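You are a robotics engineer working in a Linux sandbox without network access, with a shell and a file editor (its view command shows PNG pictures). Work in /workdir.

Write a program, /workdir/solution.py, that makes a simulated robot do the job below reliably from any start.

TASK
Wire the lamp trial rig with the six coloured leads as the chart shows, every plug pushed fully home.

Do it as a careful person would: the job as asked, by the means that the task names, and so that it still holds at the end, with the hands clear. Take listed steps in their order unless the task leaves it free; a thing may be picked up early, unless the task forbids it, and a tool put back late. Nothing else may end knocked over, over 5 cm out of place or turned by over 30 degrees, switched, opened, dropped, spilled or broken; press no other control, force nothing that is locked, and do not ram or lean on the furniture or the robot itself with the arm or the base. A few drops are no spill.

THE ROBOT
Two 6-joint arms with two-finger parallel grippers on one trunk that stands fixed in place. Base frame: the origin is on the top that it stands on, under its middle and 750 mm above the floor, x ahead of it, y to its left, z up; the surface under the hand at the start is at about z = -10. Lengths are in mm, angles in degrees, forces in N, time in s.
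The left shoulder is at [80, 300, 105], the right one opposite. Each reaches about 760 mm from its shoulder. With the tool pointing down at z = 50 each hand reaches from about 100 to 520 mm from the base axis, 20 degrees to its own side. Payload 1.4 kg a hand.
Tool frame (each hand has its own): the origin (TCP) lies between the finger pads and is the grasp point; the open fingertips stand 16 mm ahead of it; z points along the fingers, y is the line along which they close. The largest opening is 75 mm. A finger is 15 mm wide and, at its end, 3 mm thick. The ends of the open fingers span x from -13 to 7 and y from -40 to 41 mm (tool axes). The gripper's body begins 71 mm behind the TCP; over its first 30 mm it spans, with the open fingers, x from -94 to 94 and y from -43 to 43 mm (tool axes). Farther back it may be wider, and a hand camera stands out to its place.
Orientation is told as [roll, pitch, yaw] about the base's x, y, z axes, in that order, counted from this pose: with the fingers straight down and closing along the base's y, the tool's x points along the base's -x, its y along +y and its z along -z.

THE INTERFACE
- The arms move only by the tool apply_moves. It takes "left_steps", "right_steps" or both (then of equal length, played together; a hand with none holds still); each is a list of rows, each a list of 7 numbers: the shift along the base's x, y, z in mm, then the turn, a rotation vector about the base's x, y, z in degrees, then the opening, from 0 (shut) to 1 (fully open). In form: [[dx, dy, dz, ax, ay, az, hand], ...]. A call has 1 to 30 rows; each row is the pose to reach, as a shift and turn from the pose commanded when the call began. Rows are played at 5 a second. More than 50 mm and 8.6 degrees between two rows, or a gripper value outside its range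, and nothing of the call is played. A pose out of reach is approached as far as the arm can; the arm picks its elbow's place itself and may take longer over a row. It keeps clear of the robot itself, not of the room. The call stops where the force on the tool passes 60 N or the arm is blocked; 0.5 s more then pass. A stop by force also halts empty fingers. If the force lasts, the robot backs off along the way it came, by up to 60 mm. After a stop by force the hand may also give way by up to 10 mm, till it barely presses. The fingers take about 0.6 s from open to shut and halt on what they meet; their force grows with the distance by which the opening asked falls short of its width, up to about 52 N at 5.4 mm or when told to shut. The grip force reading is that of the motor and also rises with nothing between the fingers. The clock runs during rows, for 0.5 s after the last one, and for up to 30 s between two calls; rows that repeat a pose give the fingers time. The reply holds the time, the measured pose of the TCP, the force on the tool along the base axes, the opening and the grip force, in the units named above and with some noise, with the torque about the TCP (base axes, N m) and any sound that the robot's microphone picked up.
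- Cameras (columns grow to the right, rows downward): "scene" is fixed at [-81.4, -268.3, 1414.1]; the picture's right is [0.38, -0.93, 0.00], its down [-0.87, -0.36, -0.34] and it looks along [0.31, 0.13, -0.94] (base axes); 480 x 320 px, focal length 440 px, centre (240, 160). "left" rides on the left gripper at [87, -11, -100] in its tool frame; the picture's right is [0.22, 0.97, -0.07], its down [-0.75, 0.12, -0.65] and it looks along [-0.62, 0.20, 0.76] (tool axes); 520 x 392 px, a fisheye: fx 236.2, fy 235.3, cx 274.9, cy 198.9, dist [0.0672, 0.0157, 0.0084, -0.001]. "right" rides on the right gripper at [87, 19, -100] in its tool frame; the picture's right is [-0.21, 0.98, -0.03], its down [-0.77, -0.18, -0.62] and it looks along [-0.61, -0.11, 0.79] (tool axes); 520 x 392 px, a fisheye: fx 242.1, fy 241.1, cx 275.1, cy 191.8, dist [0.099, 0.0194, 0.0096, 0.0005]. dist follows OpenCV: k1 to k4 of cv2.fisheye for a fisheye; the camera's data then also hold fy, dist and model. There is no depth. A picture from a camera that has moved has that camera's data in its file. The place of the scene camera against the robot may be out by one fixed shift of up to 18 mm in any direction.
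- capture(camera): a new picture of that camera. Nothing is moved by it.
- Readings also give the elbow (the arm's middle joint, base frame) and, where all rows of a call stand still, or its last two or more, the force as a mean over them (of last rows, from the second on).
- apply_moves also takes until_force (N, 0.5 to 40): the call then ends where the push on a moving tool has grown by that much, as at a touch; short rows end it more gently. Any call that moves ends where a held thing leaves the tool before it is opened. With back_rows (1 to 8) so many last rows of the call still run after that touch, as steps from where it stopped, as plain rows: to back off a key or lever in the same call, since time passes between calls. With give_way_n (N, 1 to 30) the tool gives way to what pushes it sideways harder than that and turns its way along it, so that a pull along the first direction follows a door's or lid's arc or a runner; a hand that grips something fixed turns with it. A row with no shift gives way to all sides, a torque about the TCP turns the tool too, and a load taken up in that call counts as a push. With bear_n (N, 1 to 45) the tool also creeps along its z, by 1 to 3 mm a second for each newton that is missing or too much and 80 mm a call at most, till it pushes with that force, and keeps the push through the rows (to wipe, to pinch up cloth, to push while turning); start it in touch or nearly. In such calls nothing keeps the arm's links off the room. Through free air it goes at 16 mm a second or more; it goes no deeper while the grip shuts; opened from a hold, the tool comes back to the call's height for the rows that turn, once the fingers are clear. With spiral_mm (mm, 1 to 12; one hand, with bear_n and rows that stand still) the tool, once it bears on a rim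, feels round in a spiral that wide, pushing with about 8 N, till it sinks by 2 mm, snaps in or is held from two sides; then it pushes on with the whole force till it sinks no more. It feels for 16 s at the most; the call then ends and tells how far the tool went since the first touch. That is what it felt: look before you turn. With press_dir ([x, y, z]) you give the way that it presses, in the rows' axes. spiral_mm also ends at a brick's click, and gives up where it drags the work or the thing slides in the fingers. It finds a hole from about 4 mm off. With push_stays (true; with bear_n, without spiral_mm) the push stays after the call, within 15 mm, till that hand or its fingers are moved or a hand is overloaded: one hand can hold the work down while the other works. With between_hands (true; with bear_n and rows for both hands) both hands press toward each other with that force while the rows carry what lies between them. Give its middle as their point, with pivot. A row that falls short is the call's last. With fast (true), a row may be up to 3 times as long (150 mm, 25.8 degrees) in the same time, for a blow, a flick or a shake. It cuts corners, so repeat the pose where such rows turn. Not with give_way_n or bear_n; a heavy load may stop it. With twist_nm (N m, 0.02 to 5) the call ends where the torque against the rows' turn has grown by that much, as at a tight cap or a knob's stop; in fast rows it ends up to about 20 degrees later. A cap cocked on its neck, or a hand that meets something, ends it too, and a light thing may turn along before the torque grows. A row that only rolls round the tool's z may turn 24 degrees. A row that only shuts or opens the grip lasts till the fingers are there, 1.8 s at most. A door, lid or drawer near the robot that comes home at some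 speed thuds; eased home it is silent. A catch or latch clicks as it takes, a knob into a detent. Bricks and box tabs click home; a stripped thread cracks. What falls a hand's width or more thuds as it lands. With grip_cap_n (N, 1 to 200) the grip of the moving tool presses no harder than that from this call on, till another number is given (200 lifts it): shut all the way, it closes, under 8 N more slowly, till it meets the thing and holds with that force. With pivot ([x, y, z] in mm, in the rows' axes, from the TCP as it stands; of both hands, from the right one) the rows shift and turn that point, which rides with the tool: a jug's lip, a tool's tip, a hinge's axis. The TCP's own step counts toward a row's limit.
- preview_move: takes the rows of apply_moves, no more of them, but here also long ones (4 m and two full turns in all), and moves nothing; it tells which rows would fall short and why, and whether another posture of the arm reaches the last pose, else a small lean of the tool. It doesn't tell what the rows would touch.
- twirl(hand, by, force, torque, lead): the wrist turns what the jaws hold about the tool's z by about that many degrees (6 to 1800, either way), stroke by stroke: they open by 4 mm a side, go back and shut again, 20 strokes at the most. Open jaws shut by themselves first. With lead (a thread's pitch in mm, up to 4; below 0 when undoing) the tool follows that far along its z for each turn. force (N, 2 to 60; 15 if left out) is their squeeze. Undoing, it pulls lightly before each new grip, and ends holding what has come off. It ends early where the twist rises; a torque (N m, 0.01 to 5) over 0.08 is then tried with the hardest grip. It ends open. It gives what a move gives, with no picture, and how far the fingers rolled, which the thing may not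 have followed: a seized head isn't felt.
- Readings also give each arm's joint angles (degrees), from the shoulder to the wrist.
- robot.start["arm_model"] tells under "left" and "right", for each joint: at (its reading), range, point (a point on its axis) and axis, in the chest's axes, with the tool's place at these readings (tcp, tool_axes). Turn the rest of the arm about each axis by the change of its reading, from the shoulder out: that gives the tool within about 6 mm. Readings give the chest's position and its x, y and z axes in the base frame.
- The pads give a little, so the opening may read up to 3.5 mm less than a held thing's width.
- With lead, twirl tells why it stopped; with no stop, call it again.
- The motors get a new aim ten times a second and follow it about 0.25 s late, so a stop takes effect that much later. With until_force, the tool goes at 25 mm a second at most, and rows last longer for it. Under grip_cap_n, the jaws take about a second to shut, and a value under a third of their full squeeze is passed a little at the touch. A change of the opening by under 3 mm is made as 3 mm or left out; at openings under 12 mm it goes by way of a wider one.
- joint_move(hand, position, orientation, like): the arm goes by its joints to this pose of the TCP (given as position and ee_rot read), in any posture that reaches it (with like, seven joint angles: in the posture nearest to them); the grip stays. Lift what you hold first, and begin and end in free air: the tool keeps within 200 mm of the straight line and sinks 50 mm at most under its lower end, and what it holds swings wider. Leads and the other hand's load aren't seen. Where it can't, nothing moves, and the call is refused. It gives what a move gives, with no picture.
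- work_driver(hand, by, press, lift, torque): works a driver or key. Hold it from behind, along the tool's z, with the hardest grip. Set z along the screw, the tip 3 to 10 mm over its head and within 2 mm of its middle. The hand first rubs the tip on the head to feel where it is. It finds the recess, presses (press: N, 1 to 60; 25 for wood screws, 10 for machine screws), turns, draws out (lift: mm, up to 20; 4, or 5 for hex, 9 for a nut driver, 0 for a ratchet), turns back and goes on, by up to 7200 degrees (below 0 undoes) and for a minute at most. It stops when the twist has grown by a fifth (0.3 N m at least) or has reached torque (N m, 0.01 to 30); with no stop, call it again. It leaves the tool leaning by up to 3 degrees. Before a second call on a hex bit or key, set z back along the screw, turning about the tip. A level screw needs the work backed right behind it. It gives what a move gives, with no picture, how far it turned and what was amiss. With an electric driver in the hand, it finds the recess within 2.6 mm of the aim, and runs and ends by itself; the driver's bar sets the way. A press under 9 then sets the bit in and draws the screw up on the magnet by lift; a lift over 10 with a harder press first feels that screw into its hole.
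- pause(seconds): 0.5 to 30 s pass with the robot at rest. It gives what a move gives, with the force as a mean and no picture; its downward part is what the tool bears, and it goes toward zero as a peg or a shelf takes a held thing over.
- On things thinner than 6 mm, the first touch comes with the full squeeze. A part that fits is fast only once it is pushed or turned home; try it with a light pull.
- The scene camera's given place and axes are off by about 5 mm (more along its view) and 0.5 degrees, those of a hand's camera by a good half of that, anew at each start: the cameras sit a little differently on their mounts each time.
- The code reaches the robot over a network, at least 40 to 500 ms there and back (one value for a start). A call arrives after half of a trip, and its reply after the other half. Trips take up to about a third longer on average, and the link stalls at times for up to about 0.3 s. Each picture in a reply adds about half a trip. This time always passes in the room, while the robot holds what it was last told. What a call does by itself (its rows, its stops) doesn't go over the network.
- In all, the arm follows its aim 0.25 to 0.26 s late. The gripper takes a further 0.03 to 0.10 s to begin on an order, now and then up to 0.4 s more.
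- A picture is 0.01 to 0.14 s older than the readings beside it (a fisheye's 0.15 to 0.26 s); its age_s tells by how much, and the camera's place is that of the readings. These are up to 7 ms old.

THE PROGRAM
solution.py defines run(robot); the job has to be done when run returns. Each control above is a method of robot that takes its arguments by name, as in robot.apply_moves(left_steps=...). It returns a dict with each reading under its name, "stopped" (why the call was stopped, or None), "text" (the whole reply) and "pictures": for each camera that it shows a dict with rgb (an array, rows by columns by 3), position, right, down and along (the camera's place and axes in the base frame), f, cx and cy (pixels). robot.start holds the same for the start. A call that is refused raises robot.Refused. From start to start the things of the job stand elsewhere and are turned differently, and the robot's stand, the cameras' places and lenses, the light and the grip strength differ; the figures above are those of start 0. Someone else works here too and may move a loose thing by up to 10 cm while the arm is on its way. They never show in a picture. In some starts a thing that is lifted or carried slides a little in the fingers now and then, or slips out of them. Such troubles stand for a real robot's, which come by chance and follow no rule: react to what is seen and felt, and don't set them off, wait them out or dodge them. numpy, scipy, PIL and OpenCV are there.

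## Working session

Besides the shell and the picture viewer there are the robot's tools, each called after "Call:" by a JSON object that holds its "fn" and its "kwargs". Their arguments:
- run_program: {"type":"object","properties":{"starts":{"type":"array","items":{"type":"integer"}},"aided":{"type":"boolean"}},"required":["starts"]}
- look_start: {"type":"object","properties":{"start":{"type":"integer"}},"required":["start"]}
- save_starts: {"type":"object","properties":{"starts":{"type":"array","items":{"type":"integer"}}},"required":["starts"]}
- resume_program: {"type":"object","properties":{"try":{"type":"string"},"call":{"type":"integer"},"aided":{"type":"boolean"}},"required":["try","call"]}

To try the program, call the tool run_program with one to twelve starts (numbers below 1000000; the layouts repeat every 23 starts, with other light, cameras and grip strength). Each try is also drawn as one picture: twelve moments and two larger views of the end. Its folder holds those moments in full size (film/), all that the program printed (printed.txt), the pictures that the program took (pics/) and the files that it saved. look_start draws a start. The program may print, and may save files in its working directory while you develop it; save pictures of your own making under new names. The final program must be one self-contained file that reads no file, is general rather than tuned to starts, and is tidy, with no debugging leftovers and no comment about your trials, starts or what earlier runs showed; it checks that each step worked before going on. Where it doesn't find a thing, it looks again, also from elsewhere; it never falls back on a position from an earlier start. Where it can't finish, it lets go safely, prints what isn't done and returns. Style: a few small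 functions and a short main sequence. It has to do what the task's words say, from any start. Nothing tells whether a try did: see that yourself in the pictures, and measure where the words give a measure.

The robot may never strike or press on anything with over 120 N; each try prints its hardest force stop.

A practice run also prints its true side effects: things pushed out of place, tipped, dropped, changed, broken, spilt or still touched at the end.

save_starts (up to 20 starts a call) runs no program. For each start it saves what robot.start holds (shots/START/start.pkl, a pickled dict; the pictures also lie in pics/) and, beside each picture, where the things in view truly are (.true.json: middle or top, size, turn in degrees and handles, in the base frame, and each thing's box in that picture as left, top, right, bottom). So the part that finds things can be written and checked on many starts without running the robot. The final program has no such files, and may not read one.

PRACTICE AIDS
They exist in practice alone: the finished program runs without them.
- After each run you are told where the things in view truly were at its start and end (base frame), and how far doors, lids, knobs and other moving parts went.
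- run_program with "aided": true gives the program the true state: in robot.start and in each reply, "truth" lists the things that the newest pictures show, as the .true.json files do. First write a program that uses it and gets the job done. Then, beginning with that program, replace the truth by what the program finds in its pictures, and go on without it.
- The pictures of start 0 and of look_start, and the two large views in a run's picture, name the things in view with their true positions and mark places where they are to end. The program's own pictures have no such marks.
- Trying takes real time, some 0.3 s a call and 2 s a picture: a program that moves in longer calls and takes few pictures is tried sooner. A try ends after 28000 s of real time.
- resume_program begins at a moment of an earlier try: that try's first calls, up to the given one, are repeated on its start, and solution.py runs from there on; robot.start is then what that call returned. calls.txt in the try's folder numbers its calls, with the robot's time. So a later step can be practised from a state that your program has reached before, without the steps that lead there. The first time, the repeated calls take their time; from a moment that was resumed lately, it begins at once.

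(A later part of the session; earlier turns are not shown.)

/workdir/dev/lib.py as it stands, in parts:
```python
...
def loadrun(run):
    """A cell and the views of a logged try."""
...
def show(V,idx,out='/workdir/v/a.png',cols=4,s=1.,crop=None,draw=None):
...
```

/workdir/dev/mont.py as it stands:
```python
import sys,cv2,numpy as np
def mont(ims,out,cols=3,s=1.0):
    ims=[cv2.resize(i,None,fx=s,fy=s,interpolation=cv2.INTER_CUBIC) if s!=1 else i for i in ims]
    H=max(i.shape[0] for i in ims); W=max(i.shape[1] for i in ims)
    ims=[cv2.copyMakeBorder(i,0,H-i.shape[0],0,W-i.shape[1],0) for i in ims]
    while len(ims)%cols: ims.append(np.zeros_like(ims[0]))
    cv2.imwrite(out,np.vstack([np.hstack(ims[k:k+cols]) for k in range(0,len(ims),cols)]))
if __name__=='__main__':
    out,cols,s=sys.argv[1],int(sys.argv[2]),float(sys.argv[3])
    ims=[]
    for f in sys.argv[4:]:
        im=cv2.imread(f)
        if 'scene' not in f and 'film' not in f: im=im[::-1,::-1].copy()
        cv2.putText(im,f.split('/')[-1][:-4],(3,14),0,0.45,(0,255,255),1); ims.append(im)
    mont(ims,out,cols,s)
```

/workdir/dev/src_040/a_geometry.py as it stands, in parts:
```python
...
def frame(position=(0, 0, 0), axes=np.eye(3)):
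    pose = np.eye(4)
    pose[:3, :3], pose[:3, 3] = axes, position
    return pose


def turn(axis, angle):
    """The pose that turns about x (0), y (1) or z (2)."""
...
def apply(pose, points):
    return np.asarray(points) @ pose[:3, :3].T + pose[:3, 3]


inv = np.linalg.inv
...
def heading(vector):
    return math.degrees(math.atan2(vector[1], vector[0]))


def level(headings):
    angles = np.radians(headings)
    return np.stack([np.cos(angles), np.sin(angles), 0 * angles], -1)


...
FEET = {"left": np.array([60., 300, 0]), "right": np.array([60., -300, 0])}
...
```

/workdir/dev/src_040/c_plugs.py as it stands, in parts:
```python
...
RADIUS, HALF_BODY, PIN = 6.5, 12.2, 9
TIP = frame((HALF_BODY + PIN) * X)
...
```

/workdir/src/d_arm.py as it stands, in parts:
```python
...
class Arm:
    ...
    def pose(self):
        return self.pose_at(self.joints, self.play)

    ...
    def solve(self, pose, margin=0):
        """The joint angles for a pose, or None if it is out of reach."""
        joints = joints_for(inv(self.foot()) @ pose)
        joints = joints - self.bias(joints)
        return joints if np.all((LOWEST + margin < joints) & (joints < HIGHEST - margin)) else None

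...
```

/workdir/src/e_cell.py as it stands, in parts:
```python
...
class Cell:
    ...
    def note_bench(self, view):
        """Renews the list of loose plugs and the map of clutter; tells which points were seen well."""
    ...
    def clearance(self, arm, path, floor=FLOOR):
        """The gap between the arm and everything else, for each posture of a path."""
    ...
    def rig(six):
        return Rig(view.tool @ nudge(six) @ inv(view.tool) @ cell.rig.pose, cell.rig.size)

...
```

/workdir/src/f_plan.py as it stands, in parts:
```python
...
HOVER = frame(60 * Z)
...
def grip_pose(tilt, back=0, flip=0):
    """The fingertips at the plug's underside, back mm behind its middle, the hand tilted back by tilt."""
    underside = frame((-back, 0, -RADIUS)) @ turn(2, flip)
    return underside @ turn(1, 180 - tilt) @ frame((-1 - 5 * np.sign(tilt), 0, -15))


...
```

```bash
cd /workdir && ls runs | tail -8; python3 dev/sm.py 041_start5034 | sed 's/read_chart {.*}//' | cut -c1-200 | head -120; cat dev/lib.py; cat dev/hook.py
```

```text
041_start5015
041_start5022
041_start5023
041_start5034
041_start5038
041_start5057
041_start5061
041_start5080
 plain [1.3 1.5 1.5] [ 6 13 8] 
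87 v25 bla.~~~ move(92,-83|105) 0.91 l(t-0)F (153,-82|105) h27:.85 w12.6 lay
127 v27 bla.. (153,-78|104) 0.88 r(t36) SURGE OUT h30:.91 w12.4ttppp IN
164 v33 bla.x5 move(168,-247|-95) 0.90 l(t35) (261,-213|-20) h38:.85 w12.4 lay
212 v38 bla. (252,-215|-40) 0.84 r(t36) DRIVER IN h40:.80 w12.4tttpp IN
240 v43 bro move(178,43|96) 0.99 l(t20)F (131,48|131) h44:.98 w12.6 lay
267 v44 bro.. (132,48|130) 0.97 l(t-0)F SUPPLY OUT h47:.95 w12.6ttpp IN
298 v50 bro... drag(136,24|90) l(t-0)F (81,122|90) lay
333 v53 bro.. move(150,-1|-23) 0.91 r(t0) (159,46|123) h56:.94 w12.4 lay
371 v56 bro. (161,45|60) 0.94 r(t36) SURGE IN h58:.85 w12.6t held(-1.2,4.7,13)tppppp|t held(-1.0,4.7,13)tppp|t held(-0.8,4.7,13)ttppp|t held(-0.8,5.0,13)ttppppppp|t held(-0.8,5.0,13)tppppp|t held(-0.8
478 v69 bro. (165,32|49) 0.95 r(t36) SURGE IN h71:.85 w12.6t held(-1.0,3.8,12)tppp|t held(-1.0,3.8,12)tppppppp|tt held(-1.0,3.8,12)ttpppp|t held(-1.0,3.8,12)ttppp|t held(-1.0,3.8,12)tppppppp|t held(-1
581 v82 bro. (168,32|48) 0.93 r(t40) SURGE IN h84:.84 w12.4t held(-1.2,4.1,14)ttppp|t held(-1.2,4.1,14)tppppppp|t held(-1.2,4.1,14)ttpppppp|t held(-1.2,4.4,14)ttpppppp|t held(-1.2,4.4,14)tttppppppp|t 
689 v95 bro. move(170,41|54) 0.90 l(t20)F (119,90|93) !brown plug is not where it was seen
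715 v97 bro... drag(100,24|135) l(t-0)F (56,132|135) lay
770 v100 bro... !no brown plug can be found and reached
789 v103 bro... !no brown plug can be found and reached
808 v106 bro...~ drag(76,48|150) l(t20)F (57,140|150) lay
850 v109 bro... !no brown plug can be found and reached
869 v112 bro... drag(78,78|0) l(t0) (148,25|0) lay
905 v115 pur.. move(137,-3|-113) 0.99 r(t-0)F (154,-72|137) h118:.93 w12.6 lay
946 v118 pur. move(150,-68|-168) 0.96 l(t-0)F (123,-128|125) h120:.92 w12.4 lay
991 v120 pur.. (395,-161|2) 0.99 r(t36) DRIVER DIM h123:.95 w12.4tttpp IN
1029 v126 pur.~~~ move(134,-143|-175) 0.99 l(t-0)F (160,-77|135) h128:.95 w12.4 lay
1070 v128 pur. (151,-72|161) 0.92 r(t36) DUSK OUT h130:.96 w12.4tttpp IN
1101 v133 yel move(439,-247|148) 0.98 r(t-0)F (364,-218|81) h134:.94 w12.6 lay
1130 v134 yel.. (351,-208|103) 0.98 r(t36) DRIVER 2 h136:.96 w12.2tttpp IN
1162 v139 yel. (548,-425|-41) 0.99 r(t36) WARM IN h141:.93 w12.2tttpp IN
1188 v144 whi move(390,-268|142) 0.94 r(t-0)F (403,-207|80) !white plug is not where it was seen
1208 v145 whi... move(340,-273|-178) 0.86 r(t-0)F (352,-399|-79) h149:.84 w12.6 lay
1248 v149 whi.. move(335,-402|-123) 0.90 r(t0) (385,-444|-63) h152:.95 w12.4 lay
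1292 v152 whi... (380,-449|-92) 0.94 r(t40,l-40) AMBER IN h155:.83 w12.2tttpp IN
1328 v158 whi.x9 !no white plug can be found and reached
1356 v164 whi.x6 !no white plug can be found and reached
1380 v169 whi.x6 !no white plug can be found and reached
1404 v174 whi.x6 !no white plug can be found and reached
1428 v179 whi.x6 !no white plug can be found and reached
1453 v184 red (470,-513|-74) 1.00 r(t36,l-20) COOL IN h185:.93 w12.4ttttpp IN
1482 v188 red. move(253,-291|147) 0.98 r(t-0)F (329,-212|84) h190:.94 w12.4 lay
1511 v190 red. (326,-215|101) 0.98 r(t36) DRIVER 1 h192:.96 w12.2tttpp IN check_sockets
1553 v199 bro..~ !no brown plug can be found and reached
1582 v201 bro... !no brown plug can be found and reached
1613 v204 bro...~ drag(114,16|150) l(t-0)F (36,140|150) lay
1662 v207 bro... drag(76,90|0) l(t20) (173,18|0) !lead was not gripped
1697 v210 bro... !no brown plug can be found and reached
1716 v213 bro.x4 !no brown plug can be found and reached
1739 v217 bro.x7 drag(78,92|0) l(t0) (147,24|0) !left arm stopped: row 3: held thing left tool
1794 v224 bro... !no brown plug can be found and reached
1811 v227 whi.x7 move(301,-759|-180) 0.78 r(t-35)F (391,-560|50) !white plug is not where it was seen
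1852 v234 whi.x27 drag(512,-434|135) r(t-20)F (530,-469|135) lay
1934 v249 whi.x4~~~. !no white plug can be found and reached
1962 v252 whi... move(257,-825|-6) 0.83 r(t35)F (323,-641|13) !white plug is not where it was seen
1982 v255 whi.x9 !no white plug can be found and reached
2019 v263 whi.x8 !no white plug can be found and reached
2051 v270 whi.x8 !no white plug can be found and reached check_sockets
2097 v281 bro (-10,-456|-55) 0.88 r(t36) SURGE IN !brown plug is not where it was seen
2106 v282 bro... !no brown plug can be found and reached
2127 v285 bro... !no brown plug can be found and reached
2146 v288 bro... !no brown plug can be found and reached
2165 v291 bro... !no brown plug can be found and reached
2184 v294 whi.x8 move(304,-760|-178) 0.80 r(t-35)F (335,-580|43) !white plug is not where it was seen
2228 v302 whi.x7 !no white plug can be found and reached
2260 v309 whi.x7 !no white plug can be found and reached
2288 v315 whi.x7 !no white plug can be found and reached
2316 v321 whi.x7 !no white plug can be found and reached check_sockets
2359 v331 bro... !no brown plug can be found and reached
2378 v334 bro... !no brown plug can be found and reached
2398 v337 bro... !no brown plug can be found and reached
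2417 v340 bro... !no brown plug can be found and reached
2436 v343 bro... !no brown plug can be found and reached
2455 v346 whi.x27~.x4 drag(516,-426|60) r(t20) (539,-398|60) lay
2535 v358 whi... drag(220,-780|0) r(t20)F (247,-705|0) !lead was not gripped
2565 v361 whi. move(-42,-476|-57) 0.80 r(t0) (32,-564|180) !white plug is not where it was seen
2586 v363 whi.x8 !no white plug can be found and reached
2622 v371 whi.x6 !no white plug can be found and reached
2646 v376 whi.x6 !no white plug can be found and reached check_sockets
2684 v385 bro... !no brown plug can be found and reached
2703 v388 bro... !no brown plug can be found and reached
2722 v391 bro... !no brown plug can be found and reached
2741 v394 bro... !no brown plug can be found and reached
2760 v397 bro... !no brown plug can be found and reached
2779 v400 whi.x6 !no white plug can be found and reached
2806 v405 whi.x6 !no white plug can be found and reached
2830 v410 whi.x6 !no white plug can be found and reached
2854 v415 whi.x6 !no white plug can be found and reached
2879 v420 whi.x7 !no white plug can be found and reached check_sockets
2921 v430 bro... !no brown plug can be found and reached
2940 v433 bro... !no brown plug can be found and reached
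2959 v436 bro... !no brown plug can be found and reached
2978 v439 bro... !no brown plug can be found and reached
2997 v442 bro... !no brown plug can be found and reached
3016 v445 whi.x6 !no white plug can be found and reached
3042 v450 whi.x6 !no white plug can be found and reached
3066 v455 whi.x7 !no white plug can be found and reached
3094 v461 whi.x6 !no white plug can be found and reached
3118 v466 whi.x7 !no white plug can be found and reached check_sockets end ['DRIVER 3', 'SURGE IN'] real 4925
import os; os.environ['OPENBLAS_NUM_THREADS']='1'
import sys,glob,pickle,json,time; sys.path.insert(0,'/workdir/dev')
for _f in sorted(glob.glob('/workdir/src/*.py')): exec(compile(open(_f).read(),_f,'exec'))
from mont import mont
from cam import load,truth
np.set_printoptions(precision=2,suppress=True,linewidth=170)
def calviews(f):
    x,D=pickle.load(open(f,'rb')); S=[]
    for d in D: v=View.__new__(View); v.__dict__.update(d); S.append(v)
    return x,S
def loadrun(run):
    """A cell and the views of a logged try."""
    D=pickle.load(open(f'/workdir/runs/{run}/log.pkl','rb')); g=globals(); old=g['look_for_rig']; g['look_for_rig']=lambda *v:rig_at(*D['numbers'])
    c=Cell(type('R',(),dict(start=D['start'] if 'scene' in D['start'].get('pictures',{}) else load(0)))); g['look_for_rig']=old; c.margin=15
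    for a,e in zip(c.arms,D['errors']): a.errors=e
    V=[]
    for d in D['views']: v=View.__new__(View); v.__dict__.update(d); v.arm=c.arms[d['arm']=='right']; V.append(v)
    F=[f for f in sorted(glob.glob(f'/workdir/runs/{run}/pics/*.png'),key=lambda f:int(os.path.basename(f).split('_')[0])) if 'scene' not in f][-len(V):]
    for v,f in zip(V,F):
        v.file=f; assert v.arm.name in os.path.basename(f)
        if v.rgb is None: v.rgb=cv2.imread(f)[...,::-1].copy()
    c.D=D
    return c,V,D['calls']
def show(V,idx,out='/workdir/v/a.png',cols=4,s=1.,crop=None,draw=None):
    ims=[]
    for i in idx:
        im=(255*(V[i].rgb[...,::-1]/255.)**.75).astype(np.uint8); im=cv2.resize(im,None,fx=s,fy=s,interpolation=cv2.INTER_CUBIC)
        if draw:
            for p,col in draw(V[i]):
                for q in V[i].pixels(p).reshape(-1,2): cv2.circle(im,tuple(((q+.5)*s).astype(int)),1,col,-1)
        if crop:
            x,y=(V[i].pixels(apply(V[i].tool,(0,0,15)))*s).astype(int); w,h=int(crop[0]*s/2),int(crop[1]*s/2); im=im[y-h:y+h,x-w:x+w]
        im=im[::-1,::-1].copy(); cv2.putText(im,str(i),(3,14),0,.5,(0,255,255),1); ims.append(im)
    mont(ims,out,cols)
import pickle as _pk, time as _t, traceback as _tb, copy as _cp, os as _os
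np.set_printoptions(precision=1,suppress=True,linewidth=200)
_count_previews=True; VIEWS=[]; CELLS=[]; CALLS=[]; SNAPS={}; EVENTS=[]; _f=open('dev.txt','w'); _t0=_t.time(); _stack=[]
def log(*a): print('%4d %4.0f v%d'%(len(CALLS),max([c[2].get('time_s',0) for c in CALLS[-3:]]+[0]),len(VIEWS)-1),*a,file=_f,flush=True)
_look=Arm.look
def _l(s): v=_look(s); v.call=len(CALLS); v.tip=s.tip; v.why=list(_stack); v.filled=set(getattr(CELLS[0],'filled',())); VIEWS.append(v); return v
Arm.look=_l
_mt=Cell.may_take
def _m(c,s,*j): r=_mt(c,s,*j); EVENTS.append(('may_take',len(CALLS),len(CALLS),[s.name,s.aim,j[-1]],r)); r or log('refusal'); return r
_mf=Arm.may_follow
def _m2(s,p): r=_mf(s,p); r or log('R'); return r
Arm.may_follow=_m2
Cell.may_take=_m
_ci=Cell.__init__
def _c(s,r): CELLS.append(s); _ci(s,r)
Cell.__init__=_c
def _s(a):
    if isinstance(a,Plug): return '%s%s %.2f'%(a.colour,_s(a.pose),a.score)
    if isinstance(a,Grasp): return '%s(t%.0f,l%d)'%(a.arm.name,np.degrees(np.arctan2(a.grip[0,2],-a.grip[2,2])),a.lean)+('R%d'%a.room if 0<a.room<20 else '')+'F'*int(a.grip[1,1]<0)
    if isinstance(a,Arm): return a.name
    if isinstance(a,(Cell,View)): return ''
    if isinstance(a,np.ndarray): return '(%.0f,%.0f,%.0f|%.0f)'%(*a[:3,3],heading(a[:3,0])) if a.shape==(4,4) else str(a) if a.size<8 else ''
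    if isinstance(a,(tuple,list)): return '['+' '.join(filter(None,map(_s,a)))+']'
    return '%.2f'%a if isinstance(a,float) else str(a)
def _plain(a):
    if isinstance(a,Arm): return a.name
    if isinstance(a,(Cell,View)): return None
    if isinstance(a,(tuple,list)): return [_plain(x) for x in a]
    return None if isinstance(a,np.ndarray) and a.size>1000 else a
def _state(c):
    d={k:_cp.deepcopy(v) for k,v in c.__dict__.items() if k not in('arms','plugs','views','contrast')}; d['clutter']=d['clutter'].astype(np.float16); d['views']=[(v.arm.name,v.joints,v.marks) for v in c.views]; d['rig']=tuple(c.rig)
    return dict(cell=d,plugs=[tuple(p) for p in c.plugs],arms=[{k:_cp.deepcopy(v) for k,v in a.__dict__.items() if k not in('robot','reply')} for a in c.arms])
def _wrap(n):
    g=globals()[n]
    def f(*a,**k):
        if n=='step' and _t.time()-_t0>7000: raise RuntimeError('dev time limit')
        if n=='step': SNAPS[len(CALLS)]=_state(a[0]); log('== step',_s(a))
        if n in('plug_in','move_plug','drag_lead'): log('plan',n,_s(a[2]),_s(a[1]),_s(a[3]))
        if n=='press_home': log('plan',n,_s(a[1]),_s(a[2]))
        _stack.append(n); c0=len(CALLS)
        try: r=g(*a,**k)
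        except Trouble as e:
            if n=='step': log('TROUBLE',e)
            raise
        finally: _stack.pop()
        EVENTS.append((n,c0,len(CALLS),_plain(a),_plain(r)))
        if n=='take': log(n,a[1].arm.reading('width'),a[1].arm.tip[:3,3])
        elif n=='push_in': log(n,r)
        elif n not in('step','bring_tip','plug_in','move_plug','drag_lead'): log(n,_s(a) if n in('look_at',) else '',_s(r))
        return r
    globals()[n]=f
for _n in 'step hover take push_in look_at lay plug_in move_plug drag_lead let_go bring_tip check_sockets read_chart press_home'.split():
    if _n in globals(): _wrap(_n)
_br=best_reading; _last=[0]
def best_reading(s):
    r=_br(s)
    if _last[0]!=len(VIEWS): _last[0]=len(VIEWS); log('plain',np.sort(r[1])[:3],r[1].argsort()[:3])
    return r
_ss=see_socket
def see_socket(c,v,n):
    r=_ss(c,v,n); a=v.arm
    if a.tip is not None: log('    F',1.5 if 'bring_tip' in _stack else 0,'tip',tip_from(r,a))
    return r
_sh=see_held
def see_held(v,t):
    r=_sh(v,t); d=inv(t)@r; log('held(%.1f,%.1f,%.0f)'%(*d[1:3,3],np.degrees(d[2,0]))); return r
_tf=tip_from
def tip_from(m,a):
    r=_tf(m,a)
    if _stack[-1] in('bring_tip','push_in'): log('    F',1.5 if _stack[-1]=='bring_tip' else 'p','tip',r)
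    return r
class _R:
    def __init__(s,r): s.r=r; s.start=r.start; s.Refused=r.Refused
    def __getattr__(s,n):
        def f(**k):
            r=getattr(s.r,n)(**k)
            if n=='preview_move':
                if _count_previews: CALLS.append((n,{},{'text':r['text']}))
                return r
            CALLS.append((n,k,{a:b for a,b in r.items() if a!='pictures'}))
            x={a:r[a] for a in set(r)-set(s.start) if 'mean' not in a and 'allow' not in a and 'hardest' not in a and a not in('taken','truth','stops so far')}
            if x or r['stopped']: log('EXTRA',x,r['stopped'])
            return r
        return f
_run=run
def _resume(robot,name,call):
    S=_pk.load(open(f'/workdir/runs/{name}/log.pkl','rb'))['snaps'][call]; c=Cell.__new__(Cell); c.stuck=set(globals().get('STUCK',())); c.__dict__.update(S['cell']); c.clutter=c.clutter.astype(float); c.rig=Rig(*c.rig); CELLS.append(c)
    c.plugs=[Plug(*p) for p in S['plugs']]; c.arms=[]
    for d in S['arms']: a=Arm.__new__(Arm); a.__dict__.update(d); a.robot=robot; a.reply=robot.start; c.arms.append(a)
    CALLS.extend([('old',{},{})]*call); c.contrast=0*BENCH_MAP
    c.views=[type('V',(),dict(arm=c.arms[n=='right'],joints=j,marks=m)) for n,j,m in c.views]; wire_all(c)
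    for a in c.arms: c.park(a)
def run(robot):
    try: _resume(_R(robot),*RESUME) if 'RESUME' in globals() else _run(_R(robot))
    except Exception as e: log(_tb.format_exc()); print('CRASH',repr(e))
    finally:
        c=CELLS[0]; log('end',sorted(set(SOCKETS)-c.filled),'real %.0f'%(_t.time()-_t0))
        _pk.dump(dict(numbers=[*c.rig.pose[:3,3],heading(c.rig.pose[:,1]),c.rig.size],errors=[a.errors for a in c.arms],calls=CALLS,start=robot.start,snaps=SNAPS,events=EVENTS,
                      views=[dict(v.__dict__,arm=v.arm.name,rgb=None) for v in VIEWS]),open('log.pkl','wb'))
```

```bash
cd /workdir && cat > /tmp/a.py <<'E'
exec(open('dev/lib.py').read())
c,V,C=loadrun('041_start5034')
show(V,[58,59,60,61,62,63,64,71,72,73,74,75],cols=4,s=.9)
E
python3 /tmp/a.py; ls runs/041_start5034 runs/041_start5034/film; grep -n -A70 "plan plug_in brown(161" runs/041_start5034/dev.txt | cut -c1-150 | head -90
```

```text
runs/041_start5034:
calls.txt
dev.txt
film
film.png
log.pkl
pics
printed.txt
solution.py

runs/041_start5034/film:
00_0s.png
01_72s.png
02_151s.png
03_320s.png
04_622s.png
05_946s.png
06_1176s.png
07_1606s.png
08_2196s.png
09_2852s.png
10_3163s.png
11_3541s.png
88: 378    0 v57 plan plug_in brown(161,45,11|60) 0.94 right(t36,l0) SURGE IN
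89- 381  461 v58 hover  brown(167,49,11|54) 0.85
90- 385  468 v58 take 12.6 [-25.5   0.   25. ]
91- 389  470 v60     F 0 tip [-17.    6.4  31.2]
92- 390  473 v60     F 1.5 tip [-11.6   0.1  -2.5]
93- 391  473 v61 held(-1.2,4.7,13)
94- 391  473 v61     F 0 tip [-12.   -6.2   1.6]
95- 392  476 v61     F 1.5 tip [ 2.8  0.3 -0.2]
96- 392  476 v61     F p tip [ 2.8  0.3 -0.2]
97- 393  478 v61     F p tip [5.9 1.2 2.5]
98- 394  480 v61     F p tip [7.8 1.8 3. ]
99- 395  483 v61     F p tip [8.8 1.4 2.3]
100- 396  484 v61 EXTRA {'stopped in row 6 (right hand)': 'the arm was blocked; the commanded pose is now the measured one'} stopped in row 6 (right h
101- 396  484 v61     F p tip [11.7  1.   4.7]
102- 396  484 v61 push_in False
103- 398  489 v61     F 1.5 tip [-2.9 -3.2  3.2]
104- 399  489 v62 held(-1.0,4.7,13)
105- 399  489 v62     F 0 tip [-2.7 -2.9  3.2]
106- 400  492 v62     F 1.5 tip [ 2.4 -0.7  2.5]
107- 400  492 v62     F p tip [ 2.4 -0.7  2.5]
108- 401  494 v62     F p tip [3.5 0.2 3.5]
109- 402  496 v62     F p tip [3.1 0.3 2.2]
110- 402  496 v62 push_in False
111- 404  501 v62     F 1.5 tip [-8.5 -1.1  0.3]
112- 405  501 v63 held(-0.8,4.7,13)
113- 405  501 v63     F 0 tip [-8.6  0.3  0.4]
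114- 406  504 v63     F 1.5 tip [ 2.   1.4 -2. ]
115- 407  507 v63     F 1.5 tip [ 2.4  0.1 -2.1]
116- 407  507 v63     F p tip [ 2.4  0.1 -2.1]
117- 408  509 v63     F p tip [ 2.5  0.7 -0.1]
118- 409  511 v63     F p tip [2.8 0.3 0.5]
119- 409  511 v63 push_in False
120- 411  516 v63     F 1.5 tip [-8.5 -1.8  0.5]
121- 412  516 v64 held(-0.8,5.0,13)
122- 412  516 v64     F 0 tip [-8.9 -1.8  0.4]
123- 413  519 v64     F 1.5 tip [ 1.5 -0.4  0.6]
124- 414  522 v64     F 1.5 tip [ 1.1 -2.  -0.1]
125- 414  522 v64     F p tip [ 1.1 -2.  -0.1]
126- 415  524 v64     F p tip [ 2.6 -2.3  1.5]
127- 416  526 v64     F p tip [ 5.7 -1.4  4. ]
128- 417  529 v64     F p tip [ 6.1 -1.9 -2.1]
129- 418  530 v64 EXTRA {'stopped in row 6 (right hand)': 'the arm was blocked; the commanded pose is now the measured one'} stopped in row 6 (right h
130- 418  530 v64     F p tip [10.5 -2.7  0.7]
131- 419  532 v64 EXTRA {'stopped in row 6 (right hand)': 'the arm was blocked (hand on something outside); the commanded pose is now the measured one
132- 419  532 v64     F p tip [11.4 -3.4  3.7]
133- 420  534 v64 EXTRA {'stopped in row 6 (right hand)': 'the arm was blocked; the commanded pose is now the measured one'} stopped in row 6 (right h
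134- 420  534 v64     F p tip [11.3 -4.2  6.7]
135- 420  534 v64 push_in False
136- 422  539 v64     F 1.5 tip [-8.1 -0.3 -2.7]
137- 423  539 v65 held(-0.8,5.0,13)
138- 423  539 v65     F 0 tip [-7.7 -0.3 -3. ]
139- 424  542 v65     F 1.5 tip [ 1.7  2.7 -0.5]
140- 424  542 v65     F p tip [ 1.7  2.7 -0.5]
141- 425  544 v65     F p tip [ 2.3  2.6 -0.6]
142- 426  546 v65     F p tip [ 3.8  2.4 -0.7]
143- 427  549 v65     F p tip [7.7 2.9 2.6]
144- 428  550 v65 EXTRA {'stopped in row 6 (right hand)': 'the arm was blocked; the commanded pose is now the measured one'} stopped in row 6 (right h
145- 428  550 v65     F p tip [11.4  2.   4.6]
146- 428  550 v65 push_in False
147- 430  555 v65     F 1.5 tip [-9.9 -1.7  3.1]
148- 431  555 v66 held(-0.8,5.0,13)
149- 431  555 v66     F 0 tip [-10.   -1.6   2.9]
150- 432  558 v66     F 1.5 tip [2.4 3.  2.4]
151- 433  562 v66     F 1.5 tip [2.  2.  2.4]
152- 433  562 v66     F p tip [2.  2.  2.4]
153- 434  563 v66     F p tip [2.9 1.7 2.1]
154- 435  566 v66     F p tip [6.4 2.6 4.3]
155- 436  568 v66     F p tip [7.5 3.2 2.6]
156- 437  570 v66 EXTRA {'stopped in row 6 (right hand)': 'the arm was blocked; the commanded pose is now the measured one'} stopped in row 6 (right h
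157- 437  570 v66     F p tip [10.7  2.8  4.7]
158- 438  571 v66 EXTRA {'stopped in row 6 (right hand)': 'the arm was blocked; the commanded pose is now the measured one'} stopped in row 6 (right h
```

View /workdir/v/a.png

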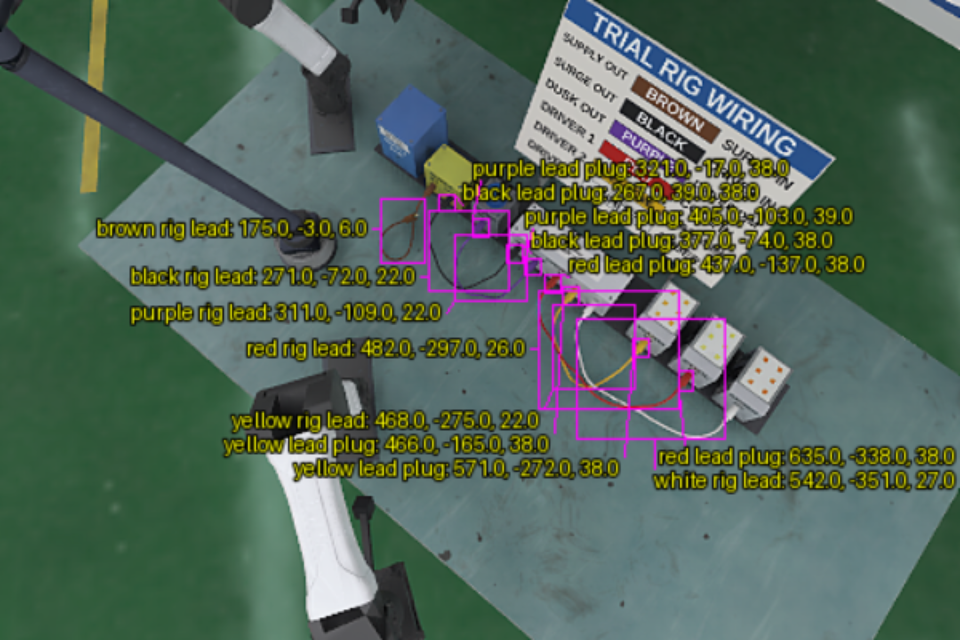

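```bash
cd /workdir && cat > /tmp/a.py <<'E'
exec(open('dev/lib.py').read())
c,V,C=loadrun('041_start5034')
def d(v):
    if v.tip is None: return []
    b=v.tool@v.tip@inv(TIP)
    ring=level(range(0,360,20))[:,::-1]*6.5
    return [(apply(b,ring+HALF_BODY*X),(0,255,0)),(apply(b,ring-HALF_BODY*X),(0,0,255)),(apply(v.tool@v.tip,0*X),(255,255,0))]
show(V,[59,62,63,64,72,75,76,77,85,88,89,90],cols=4,s=4,crop=(110,110),draw=d)
E
python3 /tmp/a.py
```

```text
(no output)
```

View /workdir/v/a.png

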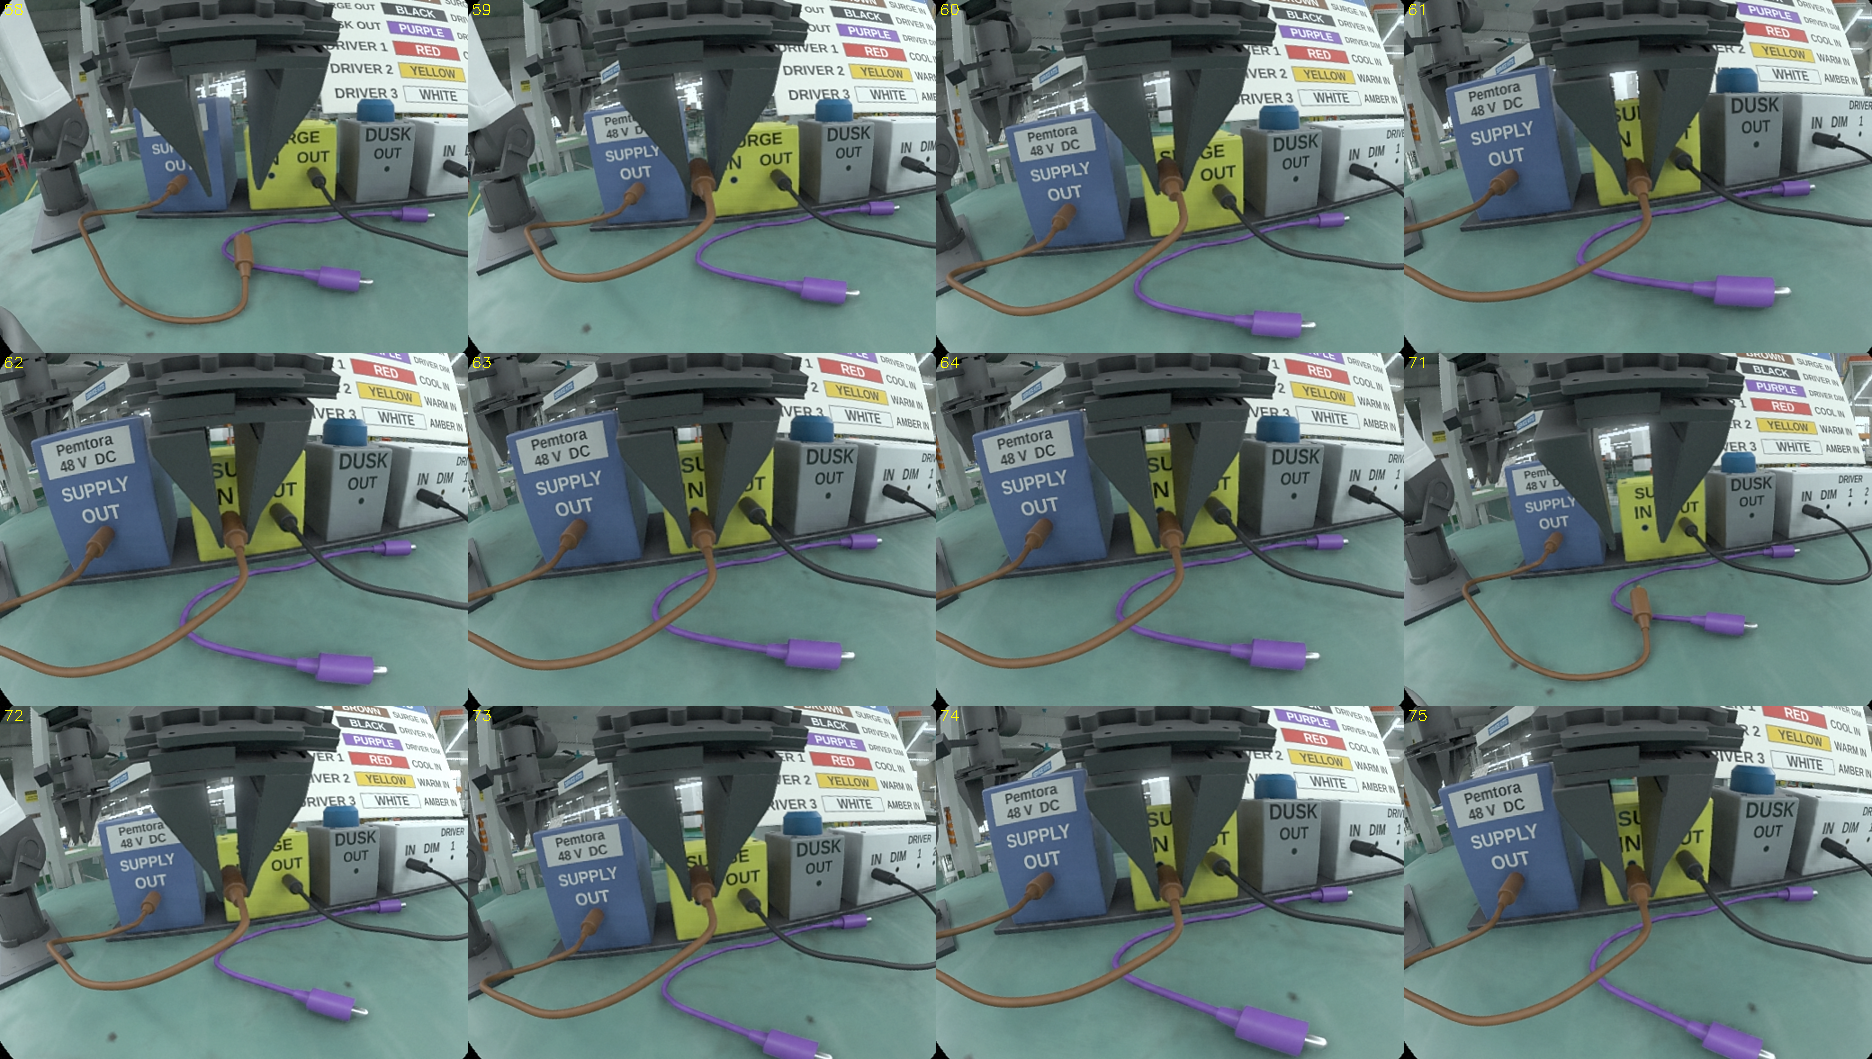

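```bash
cd /workdir && cat > /tmp/a.py <<'E'
exec(open('dev/lib.py').read())
c,V,C=loadrun('041_start5034')
show(V,[143,144,145,146,147,148,149,150,152,155,159,160,161,162,163,164],cols=4,s=.9)
E
python3 /tmp/a.py; awk '$1>=1188 && $1<=1360' runs/041_start5034/dev.txt | grep -v " F " | cut -c1-130
```

```text
1188 1526 v144 == step [white 0]
1205    0 v144 plan move_plug white(390,-268,11|142) 0.94 right(t-0,l0)F (403,-207,11|80)
1208 1532 v145 TROUBLE the white plug is not where it was seen
1208 1532 v145 let_go  None
1208 1532 v145 let_go  None
1208 1532 v145 == step [white 1]
1212 1538 v146 look_at [[ 516.3 -608.    11.3]] 
1216 1543 v147 look_at [[ 339.  -271.4   11.3]] 
1222 1555 v148 look_at [[524.  309.3  11.3]] 
1234    0 v148 plan move_plug white(340,-273,11|-178) 0.86 right(t-0,l0)F (352,-399,11|-79)
1239 1564 v149 hover  white(338,-272,11|-177) 0.84
1243 1571 v149 take 12.6 [20.6  0.   7.1]
1248 1580 v149 lay  None
1248 1580 v149 == step [white 0]
1252 1582 v150 look_at [[ 351.6 -399.    11.3]] 
1260 1596 v151 look_at [[518.7 562.7  11.3]] 
1278    0 v151 plan move_plug white(335,-402,11|-123) 0.90 right(t0,l0) (385,-444,11|-63)
1283 1606 v152 hover  white(336,-405,11|-125) 0.95
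1287 1614 v152 take 12.4 [-20.7   0.    3.3]
1292 1621 v152 lay  None
1292 1621 v152 == step [white 0]
1296 1624 v153 look_at [[ 385.1 -443.6   11.3]] 
1296 1624 v153 look_at [[546.  706.4  11.3]] 
1302 1632 v154 look_at [[605.  331.6  11.3]] 
1307    0 v154 plan plug_in white(380,-449,11|-92) 0.94 right(t40,l-40) AMBER IN
1312 1640 v155 hover  white(382,-446,11|-93) 0.83
1316 1647 v155 take 12.2 [-23.2   0.   25.1]
1322 1656 v158 held(-0.2,-2.5,0)
1326 1666 v158 EXTRA {'heard': 'snap'} None
1326 1666 v158 push_in True
1328 1669 v158 == step [white 0]
1328 1669 v158 look_at [[594.  587.6  11.3]] 
1328 1669 v158 look_at [[653.7 304.3  11.3]] 
1328 1669 v158 look_at [[654.7 397.   11.3]] 
1332 1672 v159 look_at [[ 422.3 -400.2   11.8]] 
1336 1676 v160 look_at [[ 366.4 -457.4   11.8]] 
1340 1681 v161 look_at [[ 281.3 -430.1   11.8]] 
1344 1686 v162 look_at [[ 563.4 -370.4   11.8]] 
1352 1689 v163 look_at [[ 559.6 -352.5   11.3]] 
1356 1693 v164 look_at [[ 450.6 -337.2   11.3]] 
1356 1693 v164 TROUBLE no white plug can be found and reached
1356 1693 v164 let_go  None
1356 1693 v164 let_go  None
1356 1693 v164 == step [white 1]
1356 1693 v164 look_at [[ 652.3 -365.7   11.3]] 
1360 1698 v165 look_at [[ 422.3 -400.2   11.8]] 
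```

View /workdir/v/a.png

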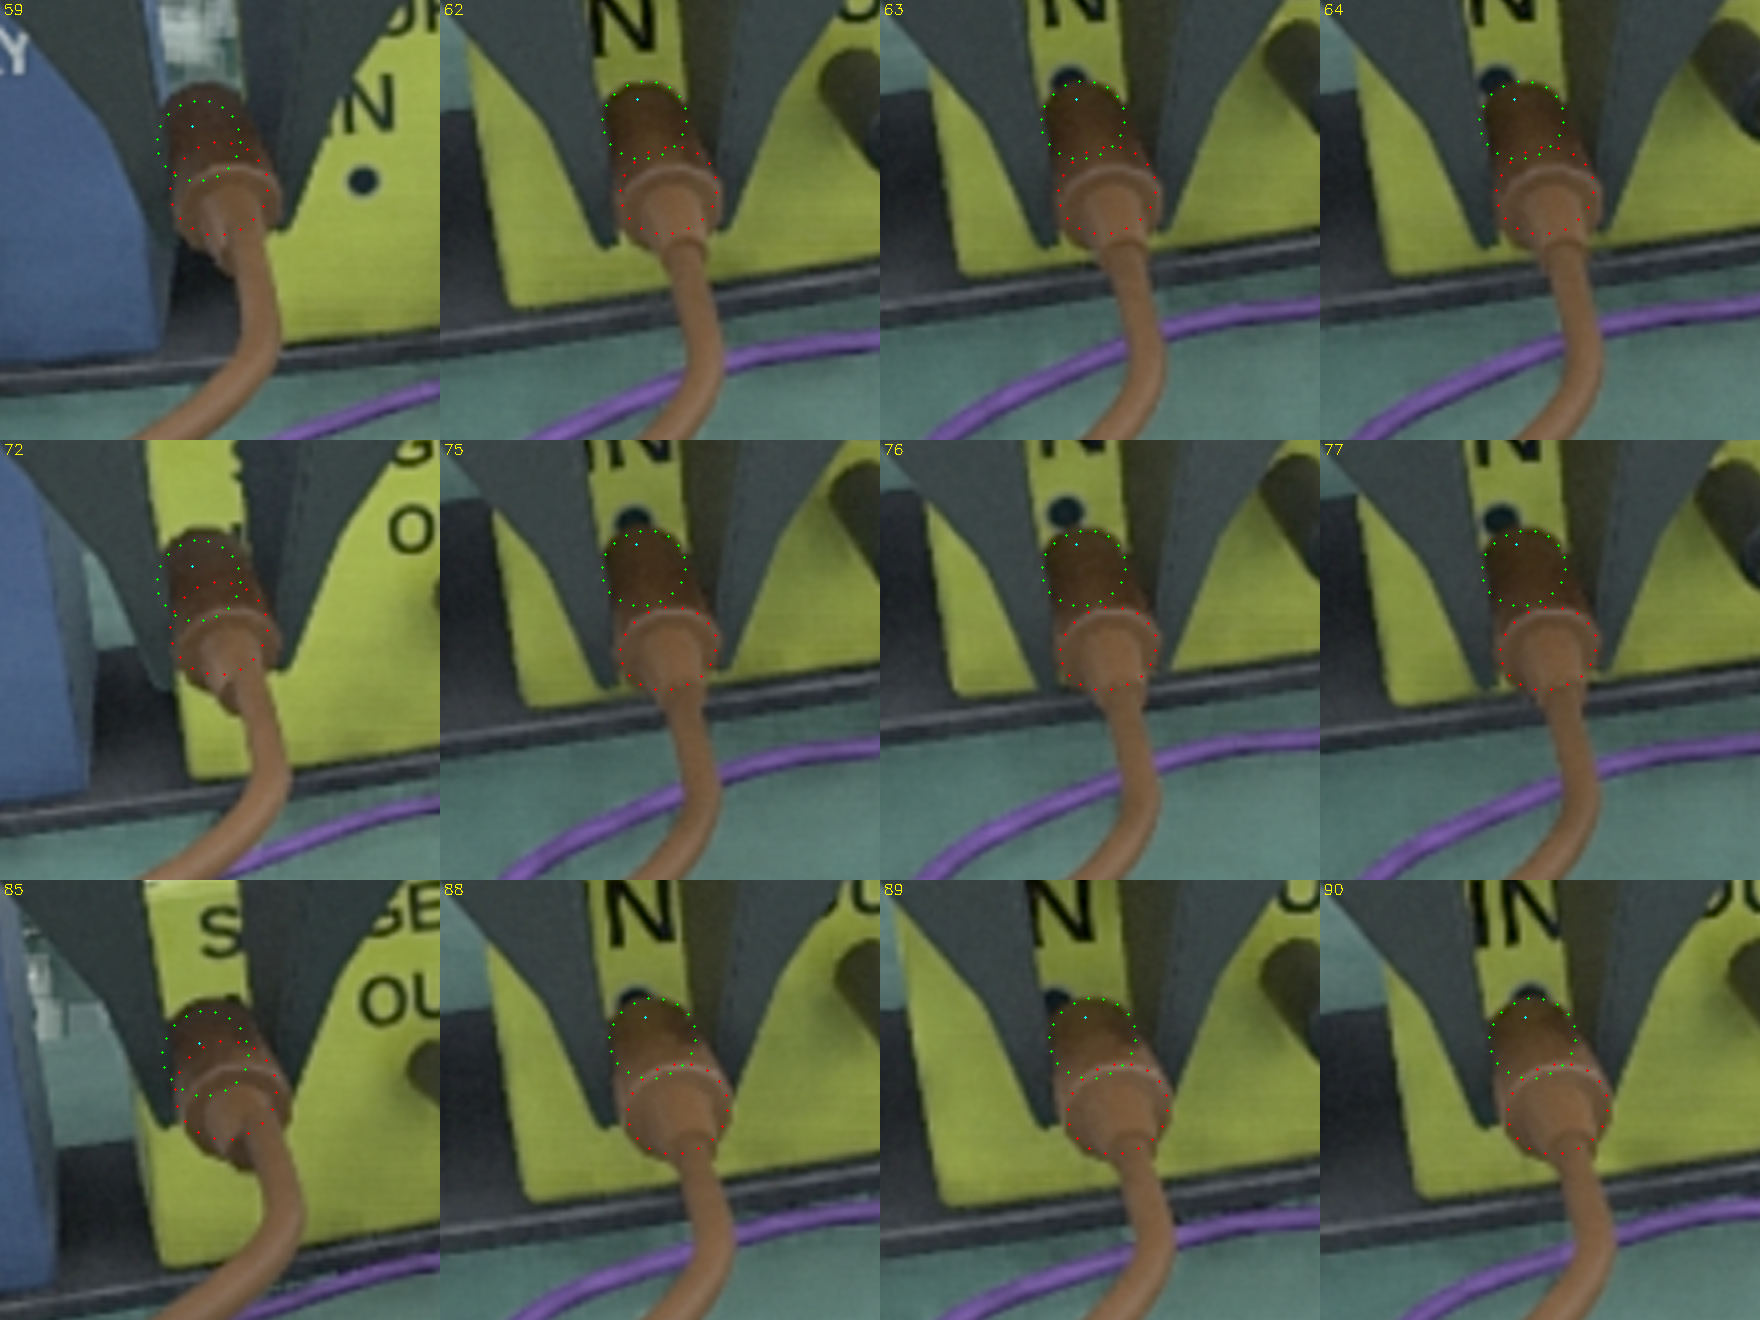

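```bash
cd /workdir && cat dev/t_step.py; grep -n "HALF_BENCH" src/*; cat > /tmp/a.py <<'E'
exec(open('dev/lib.py').read())
c,V,C=loadrun('041_start5034')
S=c.D['snaps'][1356]; c.filled=S['cell']['filled']; c.chart=S['cell']['chart']
for i in (159,160,162,163,164):
    c.plugs=[]; c.note_bench(V[i]); print(i,[(p.colour,p.pose[:2,3].round(),round(heading(p.pose[:3,0])),round(p.score,2)) for p in c.plugs if p.colour=='white'])
c.plugs=[]; c.note_bench(V[163]); p=[p for p in c.plugs if p.colour=='white'][0]
print(apply(inv(c.rig.pose),p.pose[:3,3]), heading(c.rig.pose[:,1]), FEET)
a=c.arms[1]
for tilt in (0,20,35,45,55):
  for lean in (0,-15,15,-30,30):
    g=turn(0,lean)@grip_pose(tilt); o=[]
    for l in (frame(),HOVER):
        j=a.solve(l@p.pose@g); o.append(None if j is None else round(float(c.clearance(a,[j],-8)[0])))
    print(tilt,lean,o,end='; ')
  print()
for q in ((524,309,0),(301,-759,0),(257,-825,0),(-42,-476,0)): print(apply(inv(c.rig.pose),np.array(q)))
E
python3 /tmp/a.py
```

```text
exec(open('dev/lib.py').read())
# usage: RUN CALL colour  -> the steps that the planner offers with the views taken in that step
run,call,colour=sys.argv[1],int(sys.argv[2]),sys.argv[3]
c,V,C=loadrun(run); S=c.D['snaps'][call]; d=dict(S['cell']); d.pop('views'); c.__dict__.update(d); c.rig=Rig(*c.rig); c.clutter=c.clutter.astype(float); c.plugs=[Plug(*p) for p in S['plugs']]
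for a,dd in zip(c.arms,S['arms']): a.__dict__.update(dd)
nxt=min([k for k in c.D['snaps'] if k>call]+[1e9])
for v in V:
    if call<v.call<=nxt and 'look_at' in v.why: c.note_bench(v)
look_at=lambda cell,spot:np.ones(cell.clutter.shape,bool); Cell.may_take=lambda *a:True
def s(a):
    if isinstance(a,Plug): return s(a.pose)
    if isinstance(a,Grasp): return '%s(t%.0f)'%(a.arm.name,np.degrees(np.arctan2(a.grip[0,2],-a.grip[2,2])))
    if isinstance(a,np.ndarray): return '(%.0f,%.0f|%.0f)'%(*a[:2,3],heading(a[:3,0]))+'f'*int(fenced_in(c,a[:3,3]))
    return str(a)
print([s(p) for p in loose_plugs(c,colour)],[s(c.rig.socket(n)) for n in c.chart[colour]]); t=time.time()
for st in itertools.islice(next_steps(c,colour),5): print(st[0].__name__,*map(s,st[1:]),'%.0fs'%(time.time()-t))
src/b_rig.py:16:SOCKET_HEIGHT, PLATE, HALF_BENCH = 35, 6.5, 690
src/e_cell.py:37:        seen = in_sight(view, plane, self.obstacles()) & (abs(apply(inv(self.rig.pose), plane)[..., 0]) < HALF_BENCH)
159 []
160 []
162 [('white', array([ 649., -365.]), -8, np.float64(0.92))]
163 [('white', array([ 652., -366.]), -8, np.float64(0.94))]
164 [('white', array([ 650., -365.]), -9, np.float64(0.92))]
[326.98 -24.55 -35.5 ] 45.644354834459925 {'left': array([ 60., 300.,   0.]), 'right': array([  60., -300.,    0.])}
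0 0 [None, None]; 0 -15 [None, None]; 0 15 [None, None]; 0 -30 [None, None]; 0 30 [None, None]; 
20 0 [None, None]; 20 -15 [None, None]; 20 15 [None, None]; 20 -30 [None, None]; 20 30 [None, None]; 
35 0 [0, 8]; 35 -15 [-11, 1]; 35 15 [2, 10]; 35 -30 [-20, -4]; 35 30 [6, 11]; 
45 0 [-2, 9]; 45 -15 [-14, 1]; 45 15 [2, 10]; 45 -30 [-30, -6]; 45 30 [5, 11]; 
55 0 [-11, 9]; 55 -15 [-15, 3]; 55 15 [-14, 10]; 55 -30 [-28, -2]; 55 30 [-16, 11]; 
[-236.45  368.18  -46.79]
[ 350.75 -551.36  -46.79]
[ 365.44 -629.31  -46.79]
[ -92.34 -588.81  -46.79]
```

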